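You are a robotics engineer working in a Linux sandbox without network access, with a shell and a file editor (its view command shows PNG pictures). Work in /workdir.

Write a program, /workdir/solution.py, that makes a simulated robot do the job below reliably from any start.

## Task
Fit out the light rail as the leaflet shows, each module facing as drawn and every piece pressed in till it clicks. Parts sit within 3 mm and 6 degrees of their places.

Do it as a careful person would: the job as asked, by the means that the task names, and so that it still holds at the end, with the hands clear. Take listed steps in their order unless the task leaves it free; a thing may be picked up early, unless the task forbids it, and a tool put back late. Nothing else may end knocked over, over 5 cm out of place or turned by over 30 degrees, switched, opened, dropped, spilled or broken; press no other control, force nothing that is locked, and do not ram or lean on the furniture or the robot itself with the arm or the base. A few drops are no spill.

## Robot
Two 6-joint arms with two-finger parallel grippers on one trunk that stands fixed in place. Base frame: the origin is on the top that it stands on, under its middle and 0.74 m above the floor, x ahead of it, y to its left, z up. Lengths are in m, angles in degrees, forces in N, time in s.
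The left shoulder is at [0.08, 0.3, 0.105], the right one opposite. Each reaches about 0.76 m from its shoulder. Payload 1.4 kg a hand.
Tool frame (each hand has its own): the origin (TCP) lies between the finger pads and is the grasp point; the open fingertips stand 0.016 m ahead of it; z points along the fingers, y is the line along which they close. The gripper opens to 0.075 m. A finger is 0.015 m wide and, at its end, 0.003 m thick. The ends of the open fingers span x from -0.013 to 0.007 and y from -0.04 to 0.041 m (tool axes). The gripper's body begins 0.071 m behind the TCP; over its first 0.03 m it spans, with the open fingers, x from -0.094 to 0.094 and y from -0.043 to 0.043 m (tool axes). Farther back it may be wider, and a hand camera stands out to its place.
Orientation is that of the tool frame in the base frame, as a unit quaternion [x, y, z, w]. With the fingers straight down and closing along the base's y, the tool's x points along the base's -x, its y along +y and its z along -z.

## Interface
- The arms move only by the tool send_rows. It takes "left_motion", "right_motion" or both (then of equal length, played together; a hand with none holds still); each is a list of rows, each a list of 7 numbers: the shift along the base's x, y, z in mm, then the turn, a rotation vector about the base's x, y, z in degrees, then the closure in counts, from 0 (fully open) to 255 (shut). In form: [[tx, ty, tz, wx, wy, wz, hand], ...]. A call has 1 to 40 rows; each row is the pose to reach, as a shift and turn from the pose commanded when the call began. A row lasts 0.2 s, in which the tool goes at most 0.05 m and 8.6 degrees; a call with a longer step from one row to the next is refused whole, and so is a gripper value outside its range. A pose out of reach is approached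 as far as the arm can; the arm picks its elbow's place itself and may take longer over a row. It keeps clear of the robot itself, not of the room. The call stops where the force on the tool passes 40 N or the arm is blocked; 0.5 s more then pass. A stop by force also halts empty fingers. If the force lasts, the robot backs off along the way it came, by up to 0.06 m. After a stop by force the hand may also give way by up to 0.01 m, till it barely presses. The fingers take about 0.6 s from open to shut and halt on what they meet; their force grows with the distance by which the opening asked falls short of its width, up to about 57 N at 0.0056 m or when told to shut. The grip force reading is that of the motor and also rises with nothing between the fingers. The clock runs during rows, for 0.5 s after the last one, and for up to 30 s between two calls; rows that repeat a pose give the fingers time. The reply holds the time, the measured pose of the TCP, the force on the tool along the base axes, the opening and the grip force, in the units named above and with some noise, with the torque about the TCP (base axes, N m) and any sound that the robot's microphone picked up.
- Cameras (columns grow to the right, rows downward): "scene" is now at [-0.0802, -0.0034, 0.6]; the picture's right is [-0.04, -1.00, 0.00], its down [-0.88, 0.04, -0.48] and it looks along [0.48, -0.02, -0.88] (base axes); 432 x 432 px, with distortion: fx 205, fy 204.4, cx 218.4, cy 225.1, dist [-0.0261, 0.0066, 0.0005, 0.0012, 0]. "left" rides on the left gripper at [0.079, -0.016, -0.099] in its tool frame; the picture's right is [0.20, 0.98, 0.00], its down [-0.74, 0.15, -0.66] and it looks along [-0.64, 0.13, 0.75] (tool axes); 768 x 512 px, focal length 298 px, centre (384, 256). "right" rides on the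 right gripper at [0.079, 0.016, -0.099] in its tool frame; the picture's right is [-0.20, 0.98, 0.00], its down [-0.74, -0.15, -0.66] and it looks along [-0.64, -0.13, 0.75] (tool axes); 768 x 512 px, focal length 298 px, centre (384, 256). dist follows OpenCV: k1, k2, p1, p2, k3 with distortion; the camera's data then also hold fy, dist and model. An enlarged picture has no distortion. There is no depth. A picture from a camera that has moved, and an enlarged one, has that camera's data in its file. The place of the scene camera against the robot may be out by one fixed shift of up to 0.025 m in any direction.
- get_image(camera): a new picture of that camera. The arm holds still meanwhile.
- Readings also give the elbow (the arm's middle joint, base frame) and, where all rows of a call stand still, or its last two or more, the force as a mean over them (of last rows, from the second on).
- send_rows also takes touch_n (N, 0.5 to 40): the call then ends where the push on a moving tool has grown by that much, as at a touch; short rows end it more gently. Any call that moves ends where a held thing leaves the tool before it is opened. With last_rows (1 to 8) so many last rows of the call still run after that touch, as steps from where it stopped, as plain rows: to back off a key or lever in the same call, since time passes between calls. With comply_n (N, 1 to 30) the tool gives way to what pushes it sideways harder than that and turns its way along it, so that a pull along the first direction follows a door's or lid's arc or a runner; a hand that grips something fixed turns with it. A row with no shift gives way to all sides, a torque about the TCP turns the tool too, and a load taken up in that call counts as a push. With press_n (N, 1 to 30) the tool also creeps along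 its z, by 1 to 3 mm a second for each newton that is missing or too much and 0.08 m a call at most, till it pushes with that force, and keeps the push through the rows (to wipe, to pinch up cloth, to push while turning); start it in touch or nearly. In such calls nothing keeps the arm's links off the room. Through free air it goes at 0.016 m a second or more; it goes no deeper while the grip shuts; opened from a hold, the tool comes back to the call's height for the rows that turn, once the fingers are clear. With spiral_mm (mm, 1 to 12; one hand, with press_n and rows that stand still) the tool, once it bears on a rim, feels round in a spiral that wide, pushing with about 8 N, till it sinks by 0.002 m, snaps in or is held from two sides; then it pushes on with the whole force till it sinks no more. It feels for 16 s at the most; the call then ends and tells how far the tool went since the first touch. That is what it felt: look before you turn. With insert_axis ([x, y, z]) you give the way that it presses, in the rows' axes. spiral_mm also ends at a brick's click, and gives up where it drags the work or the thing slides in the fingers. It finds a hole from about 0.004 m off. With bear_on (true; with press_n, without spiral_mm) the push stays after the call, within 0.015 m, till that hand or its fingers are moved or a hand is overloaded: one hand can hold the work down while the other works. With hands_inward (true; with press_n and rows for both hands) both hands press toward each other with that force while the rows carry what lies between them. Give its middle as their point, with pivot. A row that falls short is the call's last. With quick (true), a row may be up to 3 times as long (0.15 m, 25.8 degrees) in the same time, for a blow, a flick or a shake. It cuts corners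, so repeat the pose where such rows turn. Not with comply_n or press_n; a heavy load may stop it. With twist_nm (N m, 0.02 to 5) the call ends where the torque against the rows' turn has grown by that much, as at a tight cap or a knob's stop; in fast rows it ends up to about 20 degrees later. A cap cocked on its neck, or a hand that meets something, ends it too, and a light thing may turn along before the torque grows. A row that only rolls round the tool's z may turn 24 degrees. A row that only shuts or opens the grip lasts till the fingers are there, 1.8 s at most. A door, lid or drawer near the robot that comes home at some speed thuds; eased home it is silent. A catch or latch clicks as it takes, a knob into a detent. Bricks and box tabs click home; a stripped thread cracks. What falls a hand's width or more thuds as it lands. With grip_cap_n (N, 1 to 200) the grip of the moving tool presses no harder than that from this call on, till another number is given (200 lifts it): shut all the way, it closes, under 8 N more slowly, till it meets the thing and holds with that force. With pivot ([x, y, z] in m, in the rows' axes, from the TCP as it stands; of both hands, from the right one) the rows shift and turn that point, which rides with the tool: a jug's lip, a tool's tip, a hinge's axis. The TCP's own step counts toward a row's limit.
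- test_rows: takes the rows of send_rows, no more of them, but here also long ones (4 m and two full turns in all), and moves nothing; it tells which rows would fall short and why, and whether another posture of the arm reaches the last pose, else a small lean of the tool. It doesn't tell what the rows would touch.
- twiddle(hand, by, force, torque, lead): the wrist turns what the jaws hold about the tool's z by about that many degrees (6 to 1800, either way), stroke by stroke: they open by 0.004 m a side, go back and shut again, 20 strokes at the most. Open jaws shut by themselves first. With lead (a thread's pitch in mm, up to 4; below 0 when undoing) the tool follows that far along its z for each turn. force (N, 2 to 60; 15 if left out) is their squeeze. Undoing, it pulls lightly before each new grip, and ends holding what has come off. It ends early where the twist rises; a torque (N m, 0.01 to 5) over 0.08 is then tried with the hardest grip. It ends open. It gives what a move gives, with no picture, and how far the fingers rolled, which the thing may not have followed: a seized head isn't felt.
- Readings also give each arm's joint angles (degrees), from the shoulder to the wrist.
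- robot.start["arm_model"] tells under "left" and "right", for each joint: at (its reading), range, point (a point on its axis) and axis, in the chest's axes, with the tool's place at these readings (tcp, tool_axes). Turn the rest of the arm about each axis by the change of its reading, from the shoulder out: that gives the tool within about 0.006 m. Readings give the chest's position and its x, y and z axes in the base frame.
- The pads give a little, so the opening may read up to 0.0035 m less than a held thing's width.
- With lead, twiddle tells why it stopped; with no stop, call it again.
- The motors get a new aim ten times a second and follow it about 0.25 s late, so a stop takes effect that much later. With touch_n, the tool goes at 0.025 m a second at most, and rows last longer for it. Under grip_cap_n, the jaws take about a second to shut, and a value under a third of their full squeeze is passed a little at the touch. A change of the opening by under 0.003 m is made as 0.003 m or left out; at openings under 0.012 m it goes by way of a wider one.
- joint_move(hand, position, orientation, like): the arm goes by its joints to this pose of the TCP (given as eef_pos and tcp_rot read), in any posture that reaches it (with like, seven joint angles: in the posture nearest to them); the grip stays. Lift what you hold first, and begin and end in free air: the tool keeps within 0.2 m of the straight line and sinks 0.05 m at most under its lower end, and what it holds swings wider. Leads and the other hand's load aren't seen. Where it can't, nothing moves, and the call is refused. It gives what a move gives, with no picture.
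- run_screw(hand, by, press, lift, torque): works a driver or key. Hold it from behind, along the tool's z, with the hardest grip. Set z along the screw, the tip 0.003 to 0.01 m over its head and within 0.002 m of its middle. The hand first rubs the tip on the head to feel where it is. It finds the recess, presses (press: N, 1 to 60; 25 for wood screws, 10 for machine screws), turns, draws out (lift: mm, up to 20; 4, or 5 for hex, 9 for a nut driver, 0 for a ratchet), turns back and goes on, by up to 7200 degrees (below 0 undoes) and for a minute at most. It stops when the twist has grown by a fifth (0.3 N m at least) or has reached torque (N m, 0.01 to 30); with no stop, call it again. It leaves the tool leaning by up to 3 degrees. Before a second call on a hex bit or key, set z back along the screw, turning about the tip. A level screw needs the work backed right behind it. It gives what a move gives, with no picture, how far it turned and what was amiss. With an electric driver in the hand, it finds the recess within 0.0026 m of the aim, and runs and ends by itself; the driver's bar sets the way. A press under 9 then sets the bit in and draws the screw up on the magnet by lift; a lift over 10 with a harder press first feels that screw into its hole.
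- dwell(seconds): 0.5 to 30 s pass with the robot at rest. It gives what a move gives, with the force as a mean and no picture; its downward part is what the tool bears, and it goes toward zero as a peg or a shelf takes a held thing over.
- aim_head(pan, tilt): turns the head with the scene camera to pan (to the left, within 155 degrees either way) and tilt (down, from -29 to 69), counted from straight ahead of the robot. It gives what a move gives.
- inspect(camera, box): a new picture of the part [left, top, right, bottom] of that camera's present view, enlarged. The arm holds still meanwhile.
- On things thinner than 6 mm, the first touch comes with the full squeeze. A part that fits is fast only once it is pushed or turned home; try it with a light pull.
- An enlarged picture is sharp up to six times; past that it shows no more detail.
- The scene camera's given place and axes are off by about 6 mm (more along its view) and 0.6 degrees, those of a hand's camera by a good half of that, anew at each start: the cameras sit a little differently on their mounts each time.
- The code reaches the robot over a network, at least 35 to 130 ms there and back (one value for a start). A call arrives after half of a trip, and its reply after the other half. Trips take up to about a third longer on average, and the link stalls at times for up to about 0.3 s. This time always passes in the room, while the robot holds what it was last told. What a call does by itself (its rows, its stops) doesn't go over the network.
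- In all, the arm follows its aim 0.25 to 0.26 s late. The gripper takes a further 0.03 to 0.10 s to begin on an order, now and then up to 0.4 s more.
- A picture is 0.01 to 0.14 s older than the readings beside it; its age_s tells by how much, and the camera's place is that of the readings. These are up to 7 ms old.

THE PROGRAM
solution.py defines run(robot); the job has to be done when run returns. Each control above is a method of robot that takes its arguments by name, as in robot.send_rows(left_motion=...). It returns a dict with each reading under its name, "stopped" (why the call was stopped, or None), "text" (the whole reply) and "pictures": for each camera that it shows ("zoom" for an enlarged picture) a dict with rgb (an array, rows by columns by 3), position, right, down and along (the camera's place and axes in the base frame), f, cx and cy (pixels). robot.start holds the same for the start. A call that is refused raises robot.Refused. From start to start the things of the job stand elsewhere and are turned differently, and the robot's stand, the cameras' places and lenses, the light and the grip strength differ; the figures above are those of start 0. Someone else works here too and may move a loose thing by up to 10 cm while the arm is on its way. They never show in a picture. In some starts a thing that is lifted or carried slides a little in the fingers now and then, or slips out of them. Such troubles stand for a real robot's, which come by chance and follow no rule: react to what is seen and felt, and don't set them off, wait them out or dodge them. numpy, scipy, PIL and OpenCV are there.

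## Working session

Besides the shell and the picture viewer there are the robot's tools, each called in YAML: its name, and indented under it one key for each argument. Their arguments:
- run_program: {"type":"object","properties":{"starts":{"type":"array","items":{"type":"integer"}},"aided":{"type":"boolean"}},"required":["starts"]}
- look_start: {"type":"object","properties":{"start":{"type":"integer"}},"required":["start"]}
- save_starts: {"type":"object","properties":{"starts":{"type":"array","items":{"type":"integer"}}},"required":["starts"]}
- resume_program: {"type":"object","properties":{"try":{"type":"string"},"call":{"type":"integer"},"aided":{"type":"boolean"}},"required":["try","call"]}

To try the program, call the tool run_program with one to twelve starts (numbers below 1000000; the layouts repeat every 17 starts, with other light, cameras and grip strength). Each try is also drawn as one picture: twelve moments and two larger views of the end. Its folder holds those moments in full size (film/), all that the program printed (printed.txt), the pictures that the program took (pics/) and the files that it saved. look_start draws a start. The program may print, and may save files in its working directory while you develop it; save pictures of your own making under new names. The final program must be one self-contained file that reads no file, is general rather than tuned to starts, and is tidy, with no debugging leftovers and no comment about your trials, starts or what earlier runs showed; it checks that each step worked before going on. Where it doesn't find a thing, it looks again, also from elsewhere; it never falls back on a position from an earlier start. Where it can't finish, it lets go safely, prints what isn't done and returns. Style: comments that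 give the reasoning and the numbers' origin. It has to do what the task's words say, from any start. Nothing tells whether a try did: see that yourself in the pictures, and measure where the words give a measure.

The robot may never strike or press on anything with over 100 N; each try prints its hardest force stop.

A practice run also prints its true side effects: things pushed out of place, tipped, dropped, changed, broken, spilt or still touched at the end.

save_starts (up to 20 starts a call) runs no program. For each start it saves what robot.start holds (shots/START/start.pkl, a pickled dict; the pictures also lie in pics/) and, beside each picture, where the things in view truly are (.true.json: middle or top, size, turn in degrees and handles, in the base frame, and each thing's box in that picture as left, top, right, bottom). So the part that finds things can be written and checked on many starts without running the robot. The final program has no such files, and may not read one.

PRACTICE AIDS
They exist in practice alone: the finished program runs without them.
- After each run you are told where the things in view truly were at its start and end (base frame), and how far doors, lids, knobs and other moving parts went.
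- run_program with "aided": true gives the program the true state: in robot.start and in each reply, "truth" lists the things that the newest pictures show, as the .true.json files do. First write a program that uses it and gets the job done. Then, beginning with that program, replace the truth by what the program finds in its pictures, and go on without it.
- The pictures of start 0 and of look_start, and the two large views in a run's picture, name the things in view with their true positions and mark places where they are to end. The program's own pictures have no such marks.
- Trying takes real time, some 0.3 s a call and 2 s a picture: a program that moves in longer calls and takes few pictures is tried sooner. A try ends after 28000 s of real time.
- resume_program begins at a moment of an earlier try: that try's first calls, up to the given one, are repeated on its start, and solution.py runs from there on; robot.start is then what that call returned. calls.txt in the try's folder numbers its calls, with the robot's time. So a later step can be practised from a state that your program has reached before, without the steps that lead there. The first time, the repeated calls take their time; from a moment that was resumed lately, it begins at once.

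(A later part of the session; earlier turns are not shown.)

```bash
cd /workdir && cat src/header.txt src/a_geom.py src/b_things.py
```

```text
"""Fits out the light rail: the feed, five light modules and two end caps, as the leaflet shows.

1. The head's camera surveys the bench for the leaflet, the rail and the parts. Each hand's camera
   then looks at the rail, which shows how far that arm's readings are off, and the yellow arrow is
   sought, which tells the rail's ends apart.
2. For each part in the leaflet's order, a close look tells which way round it lies. A planner picks
   an arm and a grasp, with stops on the bench where the part has to be turned or handed over.
3. Every take and every insertion is steered by the hand's camera, which measures the part against
   the fingers and against the rail. The push then grows till the part is heard to snap in.
4. A step that fails is tried again in another way. A part that has been moved or has slipped out
   of the fingers is sought anew, however it lies.

Lengths are in metres, angles in degrees unless they are in a rotation vector, forces in newtons.
"""
import contextlib
import copy
import itertools

import cv2
import numpy as np
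from scipy.linalg import block_diag
from scipy.spatial.transform import Rotation

# ------------------------------------------------------------------ poses
# A pose is a 4 x 4 matrix. Most helpers also take stacks of them.

X, Y, Z = np.eye(3)
CORNERS = np.array([(x, y, z) for x in (-1, 1) for y in (-1, 1) for z in (-1, 1)])


def turn(axis, degrees):
    """Rotation matrices about the axis with this index."""
    a = np.radians(degrees)
    R = np.zeros(np.shape(a) + (3, 3))
    i, j = (axis + 1) % 3, (axis + 2) % 3
    R[..., axis, axis] = 1
    R[..., i, i] = R[..., j, j] = np.cos(a)
    R[..., j, i] = np.sin(a)
    R[..., i, j] = -np.sin(a)
    return R


def pose(R=np.eye(3), t=(0, 0, 0)):
    T = np.zeros(np.broadcast_shapes(np.shape(R)[:-2], np.shape(t)[:-1]) + (4, 4))
    T[..., :3, :3], T[..., :3, 3], T[..., 3, 3] = R, t, 1
    return T


def shift(x=0.0, y=0.0, z=0.0):
    return pose(t=(x, y, z))


def flat(x, y, yaw):
    """A pose on the bench top."""
    return pose(turn(2, yaw), np.stack(np.broadcast_arrays(x, y, 0.0), -1))


def inv(T):
    Rt = np.swapaxes(T[..., :3, :3], -1, -2)
    return pose(Rt, -(Rt @ T[..., :3, 3:])[..., 0])


def apply(T, P):
    """Points P carried by the pose T, or by each pose of a stack."""
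    t = T[..., None, :3, 3] if T.ndim > 2 else T[:3, 3]
    return np.asarray(P) @ np.swapaxes(T[..., :3, :3], -1, -2) + t


def nudge(x):
    """The pose for six numbers: a shift (m) and a rotation vector (rad)."""
    x = np.asarray(x, float)
    return pose(Rotation.from_rotvec(x[..., 3:]).as_matrix(), x[..., :3])


def gap(A, B):
    """The six numbers that lead from pose A to pose B, in A's axes."""
    T = inv(A) @ B
    return np.concatenate([T[..., :3, 3], Rotation.from_matrix(T[..., :3, :3]).as_rotvec()], -1)


def spread(mm, degrees):
    """Standard deviations for such six numbers."""
    return np.r_[np.broadcast_to(mm, 3) / 1000, np.radians(np.broadcast_to(degrees, 3))]


def variance(mm, degrees):
    return np.diag(spread(mm, degrees) ** 2)


def heading(v):
    return np.degrees(np.arctan2(v[..., 1], v[..., 0]))


def norm(v):
    return np.linalg.norm(v, axis=-1)


def unit(v):
    return v / (norm(v)[..., None] + 1e-12)


def ramp(x, zero, one):
    return np.clip((x - zero) / (one - zero), 0, 1)


def line(a, b, n):
    """The middles of n equal pieces of the line from a to b."""
    t = (np.arange(n)[:, None] + 0.5) / n
    return np.array(a) * (1 - t) + np.array(b) * t


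# ------------------------------------------------------------------ the arm
# Lengths and limits are those of robot.start["arm_model"], written out so that the inverse has a
# closed form. Joints, the same for both arms: swing, shoulder, elbow, wrist pitch, wrist side, roll.

SIDE = {"left": 1, "right": -1}
SHOULDER = np.array([0.02, 0, 0.105])
UPPER_ARM = 0.264
FOREARM = np.array([0.245, 0, 0.06])
WRIST_LINK = 0.074
WRIST_TO_TCP = np.array([0.044, 0, 0.1663])
# A degree inside the stops. The elbow is straight at 14, near which the robot loses its way.
LOWEST = np.array([-147, -87, 21, -87, -87, -117.0])
HIGHEST = np.array([147, 117, 174, 87, 87, 117.0])
DOWN = np.diag([-1.0, 1, -1])
FEET = {side: shift(0.06, 0.3 * sign) for side, sign in SIDE.items()}       # under the swing axes


def arm_frames(foot, q):
    """Poses of the upper arm, the forearm, the wrist link, the wrist and the tool."""
    q = np.asarray(q, float)
    upper = foot @ pose(turn(2, q[..., 0])) @ pose(turn(1, q[..., 1]), SHOULDER)
    fore = upper @ pose(turn(1, q[..., 2] - 90), UPPER_ARM * Z)
    link = fore @ pose(turn(1, q[..., 3] - 90), FOREARM)
    wrist = link @ pose(turn(0, q[..., 4]), -WRIST_LINK * Z)
    tool = wrist @ pose(turn(2, q[..., 5]) @ DOWN) @ pose(t=WRIST_TO_TCP)
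    return upper, fore, link, wrist, tool


def forward(foot, q):
    return arm_frames(foot, q)[-1]


def inverse(foot, T, least_elbow=None):
    """Joint angles, elbow up, for tool poses; not a number where a pose is too far. Given a least
    angle for the elbow, the arm instead points there and falls short."""
    T = inv(foot) @ T
    w = T[..., :3, 3] - T[..., :3, :3] @ WRIST_TO_TCP
    swing = heading(w)
    R = turn(2, -swing) @ T[..., :3, :3]
    aside = np.degrees(np.arcsin(np.clip(R[..., 1, 2], -1, 1)))
    pitch = np.degrees(np.arctan2(-R[..., 0, 2], -R[..., 2, 2]))
    roll = heading((turn(0, -aside) @ turn(1, -pitch) @ R @ DOWN)[..., 0])
    out = norm(w[..., :2]) - SHOULDER[0] + WRIST_LINK * np.sin(np.radians(pitch))
    up = w[..., 2] - SHOULDER[2] + WRIST_LINK * np.cos(np.radians(pitch))
    a, b = UPPER_ARM, norm(FOREARM)
    cosine = (out ** 2 + up ** 2 - a * a - b * b) / (2 * a * b)
    bend, straight = np.arccos(np.clip(cosine, -1, 1)), np.arctan2(FOREARM[2], FOREARM[0])
    if least_elbow is None:
        bend = np.where(cosine < 1, bend, np.nan)
    else:
        bend = np.maximum(bend, np.radians(least_elbow) - straight)
    shoulder = np.degrees(np.arctan2(out, up) - np.arctan2(b * np.sin(bend), a + b * np.cos(bend)))
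    elbow = np.degrees(bend + straight)
    return np.stack([swing, shoulder, elbow, pitch + 180 - shoulder - elbow, aside, roll], -1)
# ------------------------------------------------------------------ the things
# Sizes are measured in close-up pictures, with a module's 58 x 40 mm as the scale.
# A part's frame is at the middle of its body: x along the rail, toward a module's button or the
# feed's lamps, and z up as it sits in the rail. The rail's frame is on the bench under its middle,
# x from the feed's end to the other end; the yellow arrow is then on the wall at -y.

MODULE = np.array([0.029, 0.020, 0.013])          # half sizes
CAP = np.array([0.011, 0.020, 0.0155])
ROUNDING = 0.0018
BUTTON_X, BUTTON_HEIGHT = 0.0145, 0.005
PITCH = 0.062                                     # 58 mm, 1 mm of play and a divider of 3 mm
DIVIDERS = np.r_[-0.212, PITCH * np.arange(-3, 4), 0.212]
RAIL_END, WALL_IN, WALL_OUT = 0.2135, 0.0205, 0.0232
FLOOR, COPPER_TOP, DIVIDER_TOP, WALL_TOP = 0.007, 0.0074, 0.0126, 0.016
SCREWS = [np.array([x, y, 0.006]) for x in (-0.124, 0.124) for y in (-0.033, 0.033)]
LABEL = np.array([[-0.181, -WALL_OUT, 0.002], [-0.153, -WALL_OUT, 0.0125]])
# The leaflet's frame is under the middle of its stand; the board faces -y and leans back.
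BOARD_FOOT, BOARD_TOP, BOARD_HALF = np.array([0, -0.0965, 0]), np.array([0, 0.045, 0.265]), 0.21

# What the leaflet shows, in the order of its steps: name, colour, slot counted from the arrow's
# end. The feed's socket and every display are toward that end; the caps' ribs are up.
BUILD = [("feed module", "grey", 1), ("green module", "green", 2), ("red module", "red", 3),
         ("white module", "white", 4), ("yellow module", "yellow", 5),
         ("purple module", "purple", 6), ("first end cap", "dark", 0),
         ("second end cap", "dark", 7)]


class Edges:
    """Points on the edges that a thing shows: where, the way along the edge, the way out of the
    colour that it bounds, how deep that colour is, and whether the edge is part of the outline."""

    def __init__(self):
        self.rows = []

    def add(self, points, along, out, colour, depth, outline=False, weight=1.0):
        self.rows += [(p, along, out, colour, depth, outline, weight) for p in points]

    def box(self, half, eye, colour):
        """The outline of a rounded box: the rays from the eye graze the rounding of some edges."""
        core = half - ROUNDING
        for k, along in enumerate(np.eye(3)):
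            across = np.eye(3)[[k - 1, k - 2]]
            for signs in ((1, 1), (1, -1), (-1, 1), (-1, -1)):
                middle = core * (signs @ across)
                out = unit(np.cross(along, middle - eye))
                out *= np.sign(out @ middle)
                if np.all(across @ out * signs >= 0):
                    ends = middle + np.outer([-1, 1], along) * (core[k] - 0.001)
                    self.add(line(*ends, round(core[k] / 0.0015)) + ROUNDING * out,
                             along, out, colour, 0.003, outline=True)

    def rectangle(self, x0, x1, y, z, eye, outward, colour, depth):
        """Seen from under 30 degrees, its far end runs into the outline."""
        for x, s in ((x0, -1), (x1, 1)):
            if s * eye[0] > 1.7 * (z - eye[2]):
                self.add(line((x, 0.001 - y, z), (x, y - 0.001, z), 8), Y, X * s * outward, colour, depth)
            self.add(line((x0 + 0.001, s * y, z), (x1 - 0.001, s * y, z), 9), X, Y * s * outward,
                     colour, depth)

    def arc(self, centre, radius, towards, half_angle, outward, colour, depth, n=14):
        for out in turn(2, towards + np.linspace(-half_angle, half_angle, n))[:, :, 0]:
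            self.add([centre + radius * out], np.array([-out[1], out[0], 0]), out * outward,
                     colour, depth)

    def include(self, other, T, weight):
        R = T[:3, :3]
        self.rows += [(R @ p + T[:3, 3], R @ along, R @ out, colour, depth, False, w * weight)
                      for p, along, out, colour, depth, _, w in other.rows]

    def table(self):
        names = ("at", "along", "out", "colour", "depth", "outline", "weight")
        return {name: np.array(column) for name, column in zip(names, zip(*self.rows))}


class Part:
    """A module or an end cap."""

    def __init__(self, name, colour, slot):
        self.name, self.colour, self.slot = name, colour, slot
        self.is_cap = colour == "dark"
        self.half = CAP if self.is_cap else MODULE
        self.usual_face = ON_END[0] if self.is_cap else UPRIGHT       # how it lies at first
        self.spot = None          # where it lies on the bench, while it does and is found
        self.last_seen = 0.3 * X  # where to begin a search for it
        self.sought = False       # whether there has been a search since it was last seen
        self.way_known = False    # whether its top has been seen well enough to tell which way round it is
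        self.failures = []        # side and tool pose of each vain try to take, lay or seat it
        self.in_rail = None       # pose in the rail's frame, once it is there

    def seat(self):
        """Its place in the rail's frame."""
        return shift(DIVIDERS[self.slot:self.slot + 2].mean(), 0, FLOOR + self.half[2])

    def edges(self, eye):
        """What shows of it from a point in its own frame. At under 12 degrees, its top doesn't."""
        e, top = Edges(), self.half[2]
        # A cap shines when seen at a slant, so away from the rail any drab colour will do for it.
        loose = self.in_rail is None and not isinstance(self.spot, Hold)
        e.box(self.half, eye, "drab" if self.is_cap and loose else self.colour)
        if self.is_cap or eye[2] - top < 0.2 * norm(eye):
            return e
        if self.colour == "grey":
            e.rectangle(-0.025, 0.025, 0.015, top, eye, -1, "light", 0.002)       # the dark label
            e.rectangle(-0.021, -0.0028, 0.0085, top, eye, 1, "white", 0.001)     # the socket's frame
        else:
            face = "light" if self.colour == "red" else self.colour               # the digits are red too
            e.rectangle(-0.0254, -0.0015, 0.009, top, eye, -1, face, 0.002)       # the display
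            near = heading(eye - BUTTON_X * X)
            e.arc(np.array([BUTTON_X, 0, top]), 0.0117, near, 80, -1, face, 0.0012)
            if self.colour != "white":
                e.arc(np.array([BUTTON_X, 0, top + BUTTON_HEIGHT]), 0.01, near + 180, 95, 1,
                      "white", 0.003)
        return e

    def screens(self, T):
        """Boxes with which a thing hides some of its own edges: here, one inside the round button."""
        return [(T, half * [0.85, 0.85, 1]) for T, half in self.boxes(T)[1:]]

    def boxes(self, T):
        """The space that it fills, as pairs of a pose and half sizes."""
        if self.colour in ("dark", "grey"):
            return [(T, self.half)]
        button = T @ shift(BUTTON_X, 0, self.half[2] + BUTTON_HEIGHT / 2)
        return [(T, self.half), (button, np.array([0.0105, 0.0105, BUTTON_HEIGHT / 2]))]

    def balls(self, T):
        """Its corners, edges and faces as balls."""
        grid = np.mgrid[-1:2, -1:2, -1:2].reshape(3, -1).T
        return balls(apply(T, (self.half - 0.004) * grid), 0.005)

    def lowest(self, R):
        """How far it reaches below its middle when turned by R."""
        return np.abs(R[..., 2, :]) @ (self.half - ROUNDING) + ROUNDING

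    def resting(self, face, x, y, yaw):
        """Poses on the bench; face turns the part so that the wanted side is up."""
        return flat(x, y, yaw) @ pose(face, self.lowest(face) * Z)

    def laid_flat(self, T):
        """The resting pose that is nearest to this one."""
        face = max((UPRIGHT, *ON_END, *ON_SIDE, OVERTURNED), key=lambda face: face[2] @ T[2, :3])
        R = T[:3, :3] @ face.T
        return self.resting(face, *T[:2, 3], heading(R[:, 0] + np.cross(R[:, 1], Z)))


UPRIGHT = np.eye(3)
ON_END = [turn(1, -90), turn(1, 90)]
ON_SIDE = [turn(0, 90), turn(0, -90)]
OVERTURNED = turn(0, 180)
FLIPS = [np.eye(4)] + [pose(turn(axis, 180)) for axis in range(3)]      # these leave a box's shape alone


class Rail:
    """The rail, with the parts that are in it so far."""
    name, colour = "rail", None

    def __init__(self, parts):
        self.parts, self.spot = parts, None

    def fitted(self):
        return [p for p in self.parts if p.in_rail is not None]

    def edges(self, eye):
        e, taken = Edges(), [p.slot for p in self.fitted()]
        for slot in range(8):
            if slot in taken:
                continue
            a, b = DIVIDERS[slot:slot + 2]
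            # The floor mirrors a divider, so its foot is a less sure edge than its top.
            for x, s in ((a + 0.0015, 1), (b - 0.0015, -1)):
                z, weight = (COPPER_TOP, 0.6) if s * (eye[0] - x) > 0 else (DIVIDER_TOP, 1.0)
                e.add(line((x, -0.017, z), (x, 0.017, z), 12), Y, X * s, "shade", 0.0015,
                      weight=weight)
            if 0 < slot < 7:
                for y, s in ((-0.009, -1), (-0.004, 1), (0.004, -1), (0.009, 1)):
                    e.add(line((a + 0.007, y, COPPER_TOP), (b - 0.007, y, COPPER_TOP), 6), X, Y * s,
                          "copper", 0.002)
        for s in (-1, 1):
            e.add(line((-0.21, s * WALL_OUT, WALL_TOP), (0.21, s * WALL_OUT, WALL_TOP), 60), X,
                  Y * s, "white", 0.0012, outline=True)
            for y in (-0.0218, 0.0218):
                e.add([(s * RAIL_END, y, WALL_TOP)], Y, X * s, "white", 0.003, outline=True)
        for screw in SCREWS:
            e.arc(screw, 0.0034, 0, 162, 1, "white", 0.0017, n=10)
        for p in self.fitted():
            e.include(p.edges(apply(inv(p.in_rail), eye)), p.in_rail, 0.5)
        return e

    def screens(self, T):
        half = np.array([RAIL_END, (WALL_OUT - WALL_IN) / 2, WALL_TOP / 2])
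        walls = [(T @ shift(0, s * (WALL_IN + half[1]), half[2]), half) for s in (-1, 1)]
        return walls + [(T @ p.in_rail, p.half - 0.0008) for p in self.fitted()]

    def boxes(self, T):
        body = (T @ shift(z=WALL_TOP / 2), np.array([RAIL_END, WALL_OUT, WALL_TOP / 2]))
        feet = [(T @ shift(x, 0, 0.003), np.array([0.01, 0.043, 0.003])) for x in (-0.124, 0.124)]
        return [body] + feet


class Leaflet:
    """The leaflet on its stand, which the arms have to keep clear of."""
    name, colour = "leaflet", None
    up = BOARD_TOP - BOARD_FOOT
    board = pose(turn(0, -heading(up[[2, 1]])), (BOARD_FOOT + BOARD_TOP) / 2)

    def __init__(self):
        self.spot = None

    def edges(self, eye):
        e = Edges()
        for s, middle in ((-1, BOARD_FOOT), (1, BOARD_TOP)):
            across = s * BOARD_HALF * X
            e.add(line(middle - across, middle + across, 40), X, s * unit(self.up), "pale", 0.005)
            e.add(line(BOARD_FOOT + across, BOARD_TOP + across, 30), unit(self.up), s * X, "pale", 0.005)
            e.add(line(BOARD_FOOT + across, across - BOARD_FOOT, 20), Y, s * X, "pale", 0.005)
        e.add(line(-BOARD_HALF * X, BOARD_HALF * X, 40) - BOARD_FOOT, X, Y, "pale", 0.005)
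        return e

    def screens(self, T):
        return self.boxes(T)[:1]

    def boxes(self, T):
        """The board, and the stand behind it as steps under the board."""
        boxes = [(T @ self.board, np.array([BOARD_HALF, 0.004, norm(self.up) / 2]))]
        for share in (0.05, 0.45, 0.85):
            _, front, top = BOARD_FOOT + share * self.up
            half = np.array([BOARD_HALF, (-BOARD_FOOT[1] - front) / 2, top / 2])
            boxes.append((T @ shift(0, front + half[1], half[2]), half))
        return boxes


# ------------------------------------------------------------------ the robot's own shape
# Taken from pictures of the hand and the trunk. A finger is a wedge; each of its sections gives
# z, the least and the greatest x, and the thickness, in the tool's frame.

TIP = 0.016
FINGER = np.array([[TIP, -0.006, 0.006, 0.003], [0.0, -0.017, 0.007, 0.006],
                   [-0.025, -0.042, 0.008, 0.013], [-0.049, -0.088, 0.009, 0.026],
                   [-0.062, -0.094, 0.009, 0.030]])
PALM = np.array([[x, y, z] for x in (-0.094, 0.009) for y in (-0.047, 0.047)
                 for z in (-0.062, -0.085)])
FULL_OPENING = 0.075


class Fingers:
    """The outline of the fingers' ends as the hand's camera has it, fitted to many pictures."""
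    name, colour = "fingers", None

    def __init__(self, opening):
        self.opening = opening

    def edges(self, eye):
        e = Edges()
        for ends, out, n in (([(5.9, 3.2, 14), (6.9, 6.7, -10)], Y, 12),       # the back
                             ([(5.9, 0.5, 16.2), (5.9, 2, 16.2)], Z, 2),       # the tip
                             ([(4.4, 0, 16), (-5, 0, 16)], Z, 6),              # the pad's end
                             ([(-8.7, 0, 12), (-21.9, 0, -4)], -X, 8)):        # its slanted side
            for mirror in ([1, 1, 1], [1, -1, 1]):
                a, b = (np.array(ends) / 1000 + self.opening / 2 * Y) * mirror
                e.add(line(a, b, n), unit(b - a), out * mirror, "dark", 0.0012)
        return e

    def screens(self, T):
        return []


def balls(points, radius):
    return np.c_[points, np.full(len(points), radius)]


def placed(T, some):
    radii = np.broadcast_to(some[:, 3:], T.shape[:-2] + (len(some), 1))
    return np.concatenate([apply(T, some[:, :3]), radii], -1)


def hand_balls(side, opening):
    """The hand as balls (x, y, z, radius) in the tool's frame: fingers first, then its bulk."""
    fingers = []
    for z in (0.0145, 0.009, 0.002, -0.008, -0.02, -0.035, -0.056):
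        low, high, thick = (np.interp(-z, -FINGER[:, 0], FINGER[:, k]) for k in (1, 2, 3))
        radius = min(thick / 2, 0.008)
        for x in np.linspace(low + radius, high - radius, 3):
            fingers += [(x, s * (opening / 2 + thick - radius), z, radius) for s in (-1, 1)]
    y = -0.018 * SIDE[side]
    bulk = [balls([(x, y, -0.076) for x in (-0.082, -0.044, -0.006) for y in (-0.034, 0, 0.034)],
                  0.015),
            balls(line((-0.044, 0, -0.085), (-0.044, 0, -0.19), 3), 0.034),
            balls(line((-0.015, 0, -0.115), (0.08, y, -0.11), 4), 0.009),
            balls([(0.088, y, -0.11)], 0.017)]
    return np.array(fingers), np.vstack(bulk)


LINK_BALLS = [balls(line((0, 0, 0.02), (0, 0, 0.24), 10), 0.029 + 0.011 * np.linspace(-1, 1, 10) ** 2),
              np.vstack([balls([(0, 0, 0), (0.02, 0, 0.05)], 0.055),
                         balls(line((0.04, 0, 0.06), (0.27, 0, 0.06), 5), 0.043)]),
              balls([(0.04, 0, -0.03), (0.045, 0, -0.074), (0.075, 0, -0.074)], 0.037)]
TRUNK_BALLS = np.vstack([balls([(0, 0, 0.012)], 0.058), balls([(0, 0, 0.07)], 0.045),
                         balls(line((0, 0, 0.09), (-0.16, 0, 0.56), 16), 0.026)])
FOOT_BALLS = balls(line((0, 0, 0), (0.015, 0, 0.13), 3), 0.052)
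FOOT_PLATE = np.array([0.04, 0.102, 0.008])
FOOT_GUARD = np.array([0.033, 0.11, 0.064])       # the robot itself keeps its hands out of this box
```

```bash
cd /workdir && cat src/c_vision.py src/d_estimate.py
```

```text
# ------------------------------------------------------------------ seeing
# Colours are told by ratios, which brightness and a mild colour cast leave alone. Each map goes
# from 0 to 1. Upright faces mirror the blue bench, so the neutral colours allow some blue; glare
# pales the others, so they go by hue.

def blueness(r, b):
    return (b - r) / (b + r + 20)


COLOURS = {
    "bench": lambda r, g, b: (ramp(blueness(r, b), 0.25, 0.42) * ramp(g / (r + 5), 1.0, 1.3)
                              * ramp(b / (g + 5), 0.95, 1.15)),
    "copper": lambda r, g, b: (ramp(blueness(r, b), -0.18, -0.35) * ramp(g / (r + 5), 0.3, 0.42)
                               * ramp(g / (r + 5), 0.87, 0.77)),
    "white": lambda r, g, b: (ramp(np.minimum(r, b), 60, 140) * ramp(g / (r + 5), 0.75, 0.85)
                              * ramp(blueness(r, b), 0.35, 0.2)),
    "warm": lambda r, g, b: ramp(blueness(r, b), 0.05, -0.15),
    "dark": lambda r, g, b: ramp(np.maximum(r, g), 115, 80) * ramp(abs(blueness(r, b)), 0.42, 0.25),
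    "shade": lambda r, g, b: ramp(np.maximum(r, g), 190, 60) * ramp(abs(blueness(r, b)), 0.42, 0.25),
    "drab": lambda r, g, b: ramp(np.maximum(r, g), 200, 160) * ramp(abs(blueness(r, b)), 0.42, 0.25),
    "grey": lambda r, g, b: ramp(abs(blueness(r, b)), 0.35, 0.2) * ramp(g, 30, 60) * ramp(g, 225, 185),
    "red": lambda r, g, b: (ramp((r - np.maximum(g, b)) / (r + 30), 0.14, 0.28)
                            * ramp((g - b) / (abs(r - b) + 5), 0.34, 0.26)),
    "green": lambda r, g, b: ramp((g - np.maximum(r, b)) / (g + 30), 0.045, 0.15),
    "yellow": lambda r, g, b: ramp(blueness(r, b), -0.2, -0.38) * ramp(g / (r + 5), 0.62, 0.72),
    "purple": lambda r, g, b: (ramp((r - g) / (r + 30), 0.0, 0.1)
                               * ramp((b - g) / (b + 30), 0.04, 0.17)),
    "pale": lambda r, g, b: np.minimum(r, b) / 200,
    "light": lambda r, g, b: np.minimum(np.maximum(r, g) / 150, 1),
}
NEUTRAL = ("white", "grey", "dark")       # parts of these colours can be taken for each other at a glance


def sample(image, uv, outside=np.nan):
    """The image at the pixels uv. OpenCV wants them as a table with short rows."""
    n = uv.size // 2
    table = np.zeros((n // 256 + 1, 256, 2), np.float32)
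    table.reshape(-1, 2)[:n] = uv.reshape(-1, 2)
    out = cv2.remap(image, table, None, cv2.INTER_LINEAR, borderMode=cv2.BORDER_CONSTANT,
                    borderValue=(outside,) * 3)
    return out.reshape(-1, *image.shape[2:])[:n].reshape(uv.shape[:-1] + image.shape[2:])


class Picture:
    """An undistorted picture, the pose T of its camera, where the robot hides the view and where
    the rail is."""

    def __init__(self, data):
        rgb = data["rgb"].astype(np.float32)
        # Exposures differ by a quarter either way, so the bench's blue is brought to its usual 150.
        few = rgb[::6, ::6]
        blues = np.r_[few[COLOURS["bench"](*cv2.split(few)) > 0.8][:, 2], [150] * 200]
        self.rgb = rgb * np.float32(np.clip(150 / np.percentile(blues, 60), 0.8, 1.25))
        self.f, self.centre = data["f"], np.array([data["cx"], data["cy"]]) - 0.5
        axes = Rotation.from_matrix(np.c_[data["right"], data["down"], data["along"]])
        self.T = pose(axes.as_matrix(), data["position"])
        self.hidden, self.rail = np.zeros((2, *self.rgb.shape[:2]), np.float32)
        self.maps = {}

    @property
    def eye(self):
        return self.T[:3, 3]

    def pixels(self, P):
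        C = (P - self.eye) @ self.T[:3, :3]
        return np.clip(self.centre + self.f * C[..., :2] / np.maximum(C[..., 2:], 1e-3), -9e3, 9e3)

    def hide_hull(self, P, margin):
        hull = cv2.convexHull(self.pixels(P).astype(np.int32))
        cv2.fillConvexPoly(self.hidden, hull, 1)
        cv2.polylines(self.hidden, [hull], True, 1, max(1, round(2 * margin * self.f)))

    def fill_box(self, mask, T, half):
        """Marks the pixels of a box, or of as much of it as lies in front of the camera."""
        P = apply(T, half * np.mgrid[-1:1:5j, -1:1:5j, -1:1:5j].reshape(3, -1).T)
        P = P[unit(P - self.eye) @ self.T[:3, 2] > 0.15]
        if len(P):
            cv2.fillConvexPoly(mask, cv2.convexHull(self.pixels(P).astype(np.int32)), 1)

    def covered(self, boxes):
        mask = np.zeros_like(self.hidden)
        for T, half in boxes:
            self.fill_box(mask, T, half + 0.003)
        return mask

    def hide_balls(self, some, margin):
        for ball in some:
            way = ball[:3] - self.eye
            if unit(way) @ self.T[:3, 2] > 0.45:
                a = unit(np.cross(way, self.T[:3, 0]))
                rim = turn(2, np.arange(0, 360, 30))[:, :2, 0] @ [a, np.cross(unit(way), a)]
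                self.hide_hull(ball[:3] + rim * (ball[3] + margin), 0)

    def hide_hand(self, tool, opening):
        for s in (-1, 1):
            rings = [[(x, s * (opening / 2 + y), z) for x in (low, high) for y in (0, thick)]
                     for z, low, high, thick in FINGER]
            for a, b in zip(rings, rings[1:]):
                self.hide_hull(apply(tool, a + b), 0.01)
        self.hide_hull(apply(tool, PALM), 0.015)

    def map(self, colour, blur=0):
        """How much each pixel is of this colour; not a number where the robot hides it."""
        if (colour, blur) not in self.maps:
            m = COLOURS[colour](*cv2.split(cv2.GaussianBlur(self.rgb, (0, 0), 0.7)))
            m = cv2.GaussianBlur(m, (0, 0), blur) if blur else m
            self.maps[colour, blur] = np.where(self.hidden > 0, np.nan, m).astype(np.float32)
        return self.maps[colour, blur]

    def read(self, colour, P, blur=0):
        return sample(self.map(colour, blur), self.pixels(P))


def behind(P, eye, boxes):
    """Which of the points P some box hides from the eye. A box doesn't hide its own surface."""
    hit = np.zeros(len(P), bool)
    for T, half in boxes:
        start, way = apply(inv(T), eye), (P - eye) @ T[:3, :3] + 1e-12
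        a, b = (-half - start) / way, (half - start) / way
        enter, leave = np.minimum(a, b).max(1), np.maximum(a, b).min(1)
        hit |= ((leave - enter) * norm(way) > 0.0015) & (enter < 1 - 0.002 / norm(way)) & (leave > 0)
    return hit


def visible_edges(thing, T, picture, blockers):
    """The table of a thing's edges at the pose T, but for those that these boxes or it itself hide."""
    edges = thing.edges(apply(inv(T), picture.eye)).table()
    P = apply(T, edges["at"])
    keep = ~behind(P, picture.eye, blockers + thing.screens(T))
    # Against the white rail, a light outline is lost, and a dark one shows only by its darkness.
    against_rail = edges["outline"] & (sample(picture.rail, picture.pixels(P), 0) > 0)
    if thing.colour in ("white", "grey"):
        keep &= ~against_rail
    elif thing.colour == "dark":
        edges["colour"][against_rail] = "dark"
    return {name: column[keep] for name, column in edges.items()}


def likeness(picture, edges, poses, blur=0, on_bench=True):
    """For each pose, the sum over the edges of how well their two sides match, and how many of the
    edges are in view. A loose thing's outline should have the bench outside it."""
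    total, count = np.zeros(len(poses)), np.zeros(len(poses))
    for colour in set(edges["colour"]):
        for outline in (False, True):
            k = (edges["colour"] == colour) & (edges["outline"] == outline)
            if k.any():
                at, out, depth = edges["at"][k], edges["out"][k], edges["depth"][k, None]
                inner = picture.read(colour, apply(poses, at - out * depth), blur)
                beyond = apply(poses, at + out * np.maximum(depth, 0.0025 * outline))
                if outline and on_bench:
                    match = inner * picture.read("bench", beyond, blur)
                else:
                    match = inner - picture.read(colour, beyond, blur)
                total += np.nansum(match, 1)
                count += np.isfinite(match).sum(1)
    return total, count


def evolve(score, T, cover, basin):
    """The best pose near T, given its covariance. A match shows only within its basin, so poses are
    first strewn densely enough to hit it, and the best of them bred. Then a cloud narrows in."""
    draw, firmness = np.random.default_rng(0), np.linalg.inv(cover)

    def ranked(x, progress):
        return x[np.argsort((x @ firmness * x).sum(1) - score(T @ nudge(x), progress))]

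    def cloud(cover, n):
        return draw.normal(size=(n, 6)) @ np.linalg.cholesky(cover).T

    mean, narrow = np.zeros(6), np.linalg.inv(firmness + np.linalg.inv(basin))
    cells = np.sqrt(np.linalg.det(cover) / np.linalg.det(narrow))
    if cells > 8:
        x = cloud(cover, int(np.clip(30 * cells, 400, 8000)))
        for width in (0.8, 0.6, 0.4):
            x = np.repeat(ranked(x, 0)[:40], 12, 0) + width * cloud(narrow, 480)
        mean = ranked(x, 0)[0]
    for progress in (0, 0.2, 0.4, 0.6, 0.8):
        best = ranked(np.vstack([mean, mean + cloud(narrow, 200)]), progress)[:20]
        mean, narrow = best.mean(0), 1.2 * np.cov(best.T) + 0.1 * narrow
    return T @ nudge(mean)


def search(picture, thing, T, cover, blockers, frame=None, on_bench=True):
    """Coarse fit by colours. The covariance is that of the given frame, else of T."""
    frame = T if frame is None else frame
    edges, rest = visible_edges(thing, T, picture, blockers), inv(frame) @ T
    if not len(edges["at"]):
        return T
    size = np.median(norm(apply(rest, edges["at"])))
    widest = min(cover[:3, :3].max() ** 0.5 / 2, 0.002) * picture.f / norm(frame[:3, 3] - picture.eye)

    def score(frames, progress):
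        blur = round(widest * (1 - progress) ** 2)
        return np.concatenate([likeness(picture, edges, some @ rest, blur, on_bench)[0]
                               for some in np.array_split(frames, 1 + len(frames) // 1000)])

    return evolve(score, frame, cover, variance(3, np.degrees(0.003 / size))) @ rest


def find_edges(picture, edges, T, reach):
    """Looks across each expected edge, up to reach pixels, for the sharpest step out of its colour.
    Gives the steps' pixels, the directions looked along, which were in view and which found."""
    P = apply(T, edges["at"])
    uv = picture.pixels(P)
    along, out = (picture.pixels(P + 1e-4 * edges[k] @ T[:3, :3].T) - uv for k in ("along", "out"))
    across = unit(along[:, ::-1] * [1, -1])
    across *= np.sign((across * out).sum(1))[:, None]
    offsets = np.arange(-reach - 2, reach + 2.1, 0.5)
    strip = uv[:, None] + across[:, None] * offsets[:, None]
    colour = np.zeros(strip.shape[:2])
    for name in set(edges["colour"]):
        k = edges["colour"] == name
        colour[k] = sample(picture.map(name), strip[k])
    rgb = sample(picture.rgb, strip, 0)
    step = norm(rgb[:, :-4] - rgb[:, 4:])
    before, here, after = step[:, 1:-3], step[:, 2:-2], step[:, 3:-1]
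    leaves = np.clip(np.nan_to_num(colour[:, :-8] - colour[:, 8:]), 0, 0.6)
    gain = here * leaves * (here >= before) * (here >= after)
    k = np.arange(len(P)), gain.argmax(1)
    peak = 0.25 * (before[k] - after[k]) / (before[k] - 2 * here[k] + after[k] - 1e-6)
    in_view = np.isfinite(colour).all(1) & ((P - picture.eye) @ picture.T[:3, 2] > 0.03)
    found = in_view & (gain[k] > 2.5)
    # No edge can show where a thing has its own colour behind it, as a cap has in the rail's floor.
    in_view &= found | ~((colour.min(1) > 0.5) & edges["outline"] & (sample(picture.rail, uv, 0) > 0))
    return uv + across * (offsets[k[1] + 4] + peak * found)[:, None], across, in_view, found


class Fit:
    """A thing's pose T, fitted to its edges in some pictures, starting from a pose with this
    covariance in the given frame. share is the part of the edges in view that agree with the result,
    count their number, and cover the covariance that remains."""

    def __init__(self, pictures, thing, T, cover, blockers, frame=None, reaches=(6, 4, 2.5, 1.5)):
        frame = T if frame is None else frame
        rest, x = inv(frame) @ T, np.zeros(6)
        for reach in reaches:
            now = frame @ nudge(x) @ rest
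            views = []
            for picture in pictures:
                # An enlarged picture is searched over more of its pixels, though a smaller angle.
                wide = reach * np.sqrt(max(picture.f / pictures[0].f, 1))
                edges = visible_edges(thing, now, picture, blockers)
                uv, across, in_view, found = find_edges(picture, edges, now, wide)
                views.append((picture, apply(rest, edges["at"][found]), uv[found], across[found],
                              edges["weight"][found], wide, in_view.sum()))
            for _ in range(4):
                F = frame @ nudge(x)
                # The first pose holds the fit back only till the edges have been picked out.
                H = np.linalg.inv(cover) / (9 if reach == reaches[-1] else 1)
                g, self.count = -H @ x, 0
                for picture, at, uv, across, weight, wide, _ in views:
                    P = apply(F, at)
                    miss = ((uv - picture.pixels(P)) * across).sum(1)
                    C = apply(inv(picture.T), P)
                    pull = np.c_[across, -(across * C[:, :2]).sum(1) / C[:, 2]] * picture.f / C[:, 2:]
                    pull = pull @ picture.T[:3, :3].T @ F[:3, :3]
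                    J = np.c_[pull, np.cross(at, pull)]
                    w = weight ** 2 / (1 + (3 * miss / wide) ** 2)
                    H, g = H + J.T @ (J * w[:, None]), g + J.T @ (w * miss)
                    self.count += int((abs(miss) < 0.6 * wide).sum())
                x = x + np.linalg.solve(H, g)
        self.T = frame @ nudge(x) @ rest
        self.misses = sum(view[-1] for view in views) - self.count
        self.share = self.count / max(self.count + self.misses, 1)
        self.cover = np.linalg.inv(H)



def ribbed(picture, T, blockers):
    """Whether a cap at T has its ribs on the face that is its top there; None if that doesn't show.
    The three ribs are 5 mm apart, and their flanks show as thin lines when seen from the side."""
    P = apply(T, np.stack(np.broadcast_arrays(np.arange(-90, 91)[:, None] * 1e-4,
                                              np.linspace(-0.011, 0.011, 88), CAP[2]), -1))
    x, _, z = unit(apply(inv(T), picture.eye) - CAP * Z)
    probes = P[::30, ::29].reshape(-1, 3)
    hidden = behind(probes, picture.eye, blockers) | np.isnan(picture.read("drab", probes))
    if abs(x) < 0.2 or z < 0.35 or hidden.any():
        return None
    strips = sample(picture.rgb, picture.pixels(P)).reshape(len(P), 4, -1).mean(-1)
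    sharp, soft = (cv2.GaussianBlur(strips, (1, 0), 0, sigmaY=sigma) for sigma in (1.5, 8))
    lines = abs(sharp - soft)
    peaks = cv2.dilate(lines, np.ones((7, 1))).mean(1)
    faintest = np.min([peaks[k:k + 41] for k in (20, 70, 120)], 0).max()
    trace(1, "ribs", round(faintest, 2), round(np.median(lines), 2), round(x, 1), round(z, 1), round(norm(T[:3, 3] - picture.eye), 2))
    # Grain alone gives lines of up to 2.5 times the median; ribs give over 10 times.
    return faintest > 5 * np.median(lines)
# ------------------------------------------------------------------ what is where
# The joint readings are off by degrees and the cameras by millimetres. One Kalman filter holds
# these errors together with the places of the things; every sighting of a thing that lies flat on
# the bench improves both.

class Estimate:
    """The filter: all unknowns x, and their covariance."""

    def __init__(self):
        self.x, self.cover = np.zeros(0), np.zeros((0, 0))

    def add(self, sigma, guess=0):
        """Takes in new unknowns and gives their indices."""
        self.x = np.r_[self.x, guess + np.zeros(len(sigma))]
        self.cover = block_diag(self.cover, np.diag(np.square(sigma)))
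        return np.arange(len(self.x) - len(sigma), len(self.x))

    def loosen(self, index, sigma):
        """Allows that these unknowns have changed by so much."""
        self.cover = self.cover.copy()
        self.cover[index, index] += np.square(sigma)

    @staticmethod
    def slope(model, index, x):
        """The pose that the model gives for x, and how it changes with x."""
        T, J = model(x), np.zeros((6, len(x)))
        J[:, index] = gap(T, np.array([model(x + 1e-5 * e) for e in np.eye(len(x))[index]])).T / 1e-5
        return T, J

    def doubt(self, model, index):
        """The covariance of a model's pose."""
        J = self.slope(model, index, self.x)[1]
        return J @ self.cover @ J.T

    def update(self, model, index, seen, cover):
        """Takes in a measured pose, unless it is over seven standard deviations off."""
        x = self.x
        for _ in range(3):
            T, J = self.slope(model, index, x)
            miss = gap(T, seen) + J @ (x - self.x)
            S = J @ self.cover @ J.T + cover
            gain = self.cover @ J.T @ np.linalg.inv(S)
            x = self.x + gain @ miss
        if miss @ np.linalg.solve(S, miss) > 7 ** 2:
            return False
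        self.x, self.cover = x, self.cover - gain @ S @ gain.T
        return True


class Spot:
    """Where a thing lies: a first pose, and unknown corrections to it along the base's axes.
    Height and tilt are unknown only for a thing that isn't flat on the bench."""

    def __init__(self, estimate, T, mm=50, degrees=15, level=True):
        self.estimate, self.first, self.level = estimate, T, level
        self.free = [0, 1, 5] if level else list(range(6))
        self.index = estimate.add(spread(mm, degrees)[self.free])

    def model(self, x):
        change = np.zeros(6)
        change[self.free] = x[self.index]
        return pose(nudge(change)[:3, :3] @ self.first[:3, :3], self.first[:3, 3] + change[:3])

    @property
    def T(self):
        return self.model(self.estimate.x)

    def shifts(self):
        """How much a loose thing may have been nudged, by degrees of surprise."""
        return [(self.index, spread(mm, degrees)[self.free]) for mm, degrees in ((0.1, 0.1), (6, 8))]


class Hold:
    """Where a part is in a hand. The flat pads centre and square it; between them it may lie
    anyhow, and slide."""
    level = False

    def __init__(self, arm, in_tool):
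        self.arm, self.estimate = arm, arm.estimate
        across = np.argmax(abs(in_tool[1, :3]))
        way = in_tool[:3, across] * np.sign(in_tool[1, across])
        square = nudge(np.r_[0, 0, 0, np.cross(way, Y)])[:3, :3]
        self.middle, self.turned = in_tool[:3, 3] * [1, 0, 1], square @ in_tool[:3, :3]
        self.own = self.estimate.add(spread([1.2, 0.25, 1.2], [0.4, 1.5, 0.4]))
        self.index = np.r_[self.own, arm.errors]

    def in_tool(self, x=None):
        x = self.estimate.x if x is None else x
        return pose(t=self.middle) @ nudge(x[self.own]) @ pose(self.turned)

    def model(self, x):
        return self.arm.model()(x) @ self.in_tool(x)

    @property
    def T(self):
        return self.model(self.estimate.x)

    def shifts(self):
        return [(self.own, spread([mm, 0.02, mm], [0.1, degrees, 0.1]))
                for mm, degrees in ((0.15, 0.3), (3, 6), (7, 20))]


def sight(estimate, picture, thing, blockers, changes, frame=np.eye(4), guess=None, cover=None):
    """Fits a thing near where it is expected, and tells the filter. While the fit is poor, it allows
    for ever greater changes, given as unknowns and their spread. The frame, given in the thing's own,
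    is about the middle of what is seen of it. Tells whether the thing was there."""
    def model(x):
        return inv(picture.model(x)) @ thing.spot.model(x) @ frame

    picture.T, T = picture.model(estimate.x), thing.spot.T if guess is None else guess
    least = 8 if isinstance(thing.spot, Hold) else 18 if thing.colour == "dark" else 30       # edge points
    if likeness(picture, visible_edges(thing, T, picture, blockers), T[None])[1][0] < least:
        return False
    index = np.unique(np.r_[picture.index, thing.spot.index])
    best, needed = None, 0.6
    for change in changes:
        trial = copy.copy(estimate)
        trial.loosen(*change)
        doubt = 2 * trial.doubt(model, index) + variance(0.7, 0.3) if cover is None else cover
        # Edges alone find a thing that is within a few pixels; colours have to bring it that near.
        near = change is changes[0] and np.diag(doubt)[:3].max() < 0.0016 ** 2
        found = T if near else search(picture, thing, T, doubt, blockers, T @ frame, thing.spot.level)
        fit = Fit([picture], thing, found, np.diag(np.diag(doubt)), blockers, found @ frame)
        if change is not changes[0] and thing.colour and isinstance(thing.spot, Spot):
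            needed = max(needed, 0.8)           # some edges of a loose part would also fit elsewhere
        if fit.share > needed and fit.count >= least and trial.update(
                model, index, inv(picture.T) @ fit.T @ frame, fit.cover + variance(0.1, 0.05)):
            best, needed = trial, fit.share + 0.05 + 3 / fit.count
        trace(2 if fit.share > 0.8 and best is trial else 1, "sight", thing.name, best is trial, round(fit.share, 2), fit.count, "moved", gap(thing.spot.T @ frame, fit.T @ frame), "sig", np.sqrt(np.diag(doubt)))
        if needed > 0.88:
            break
    if best:
        estimate.x, estimate.cover = best.x, best.cover
        picture.T = picture.model(estimate.x)
    return best is not None
```

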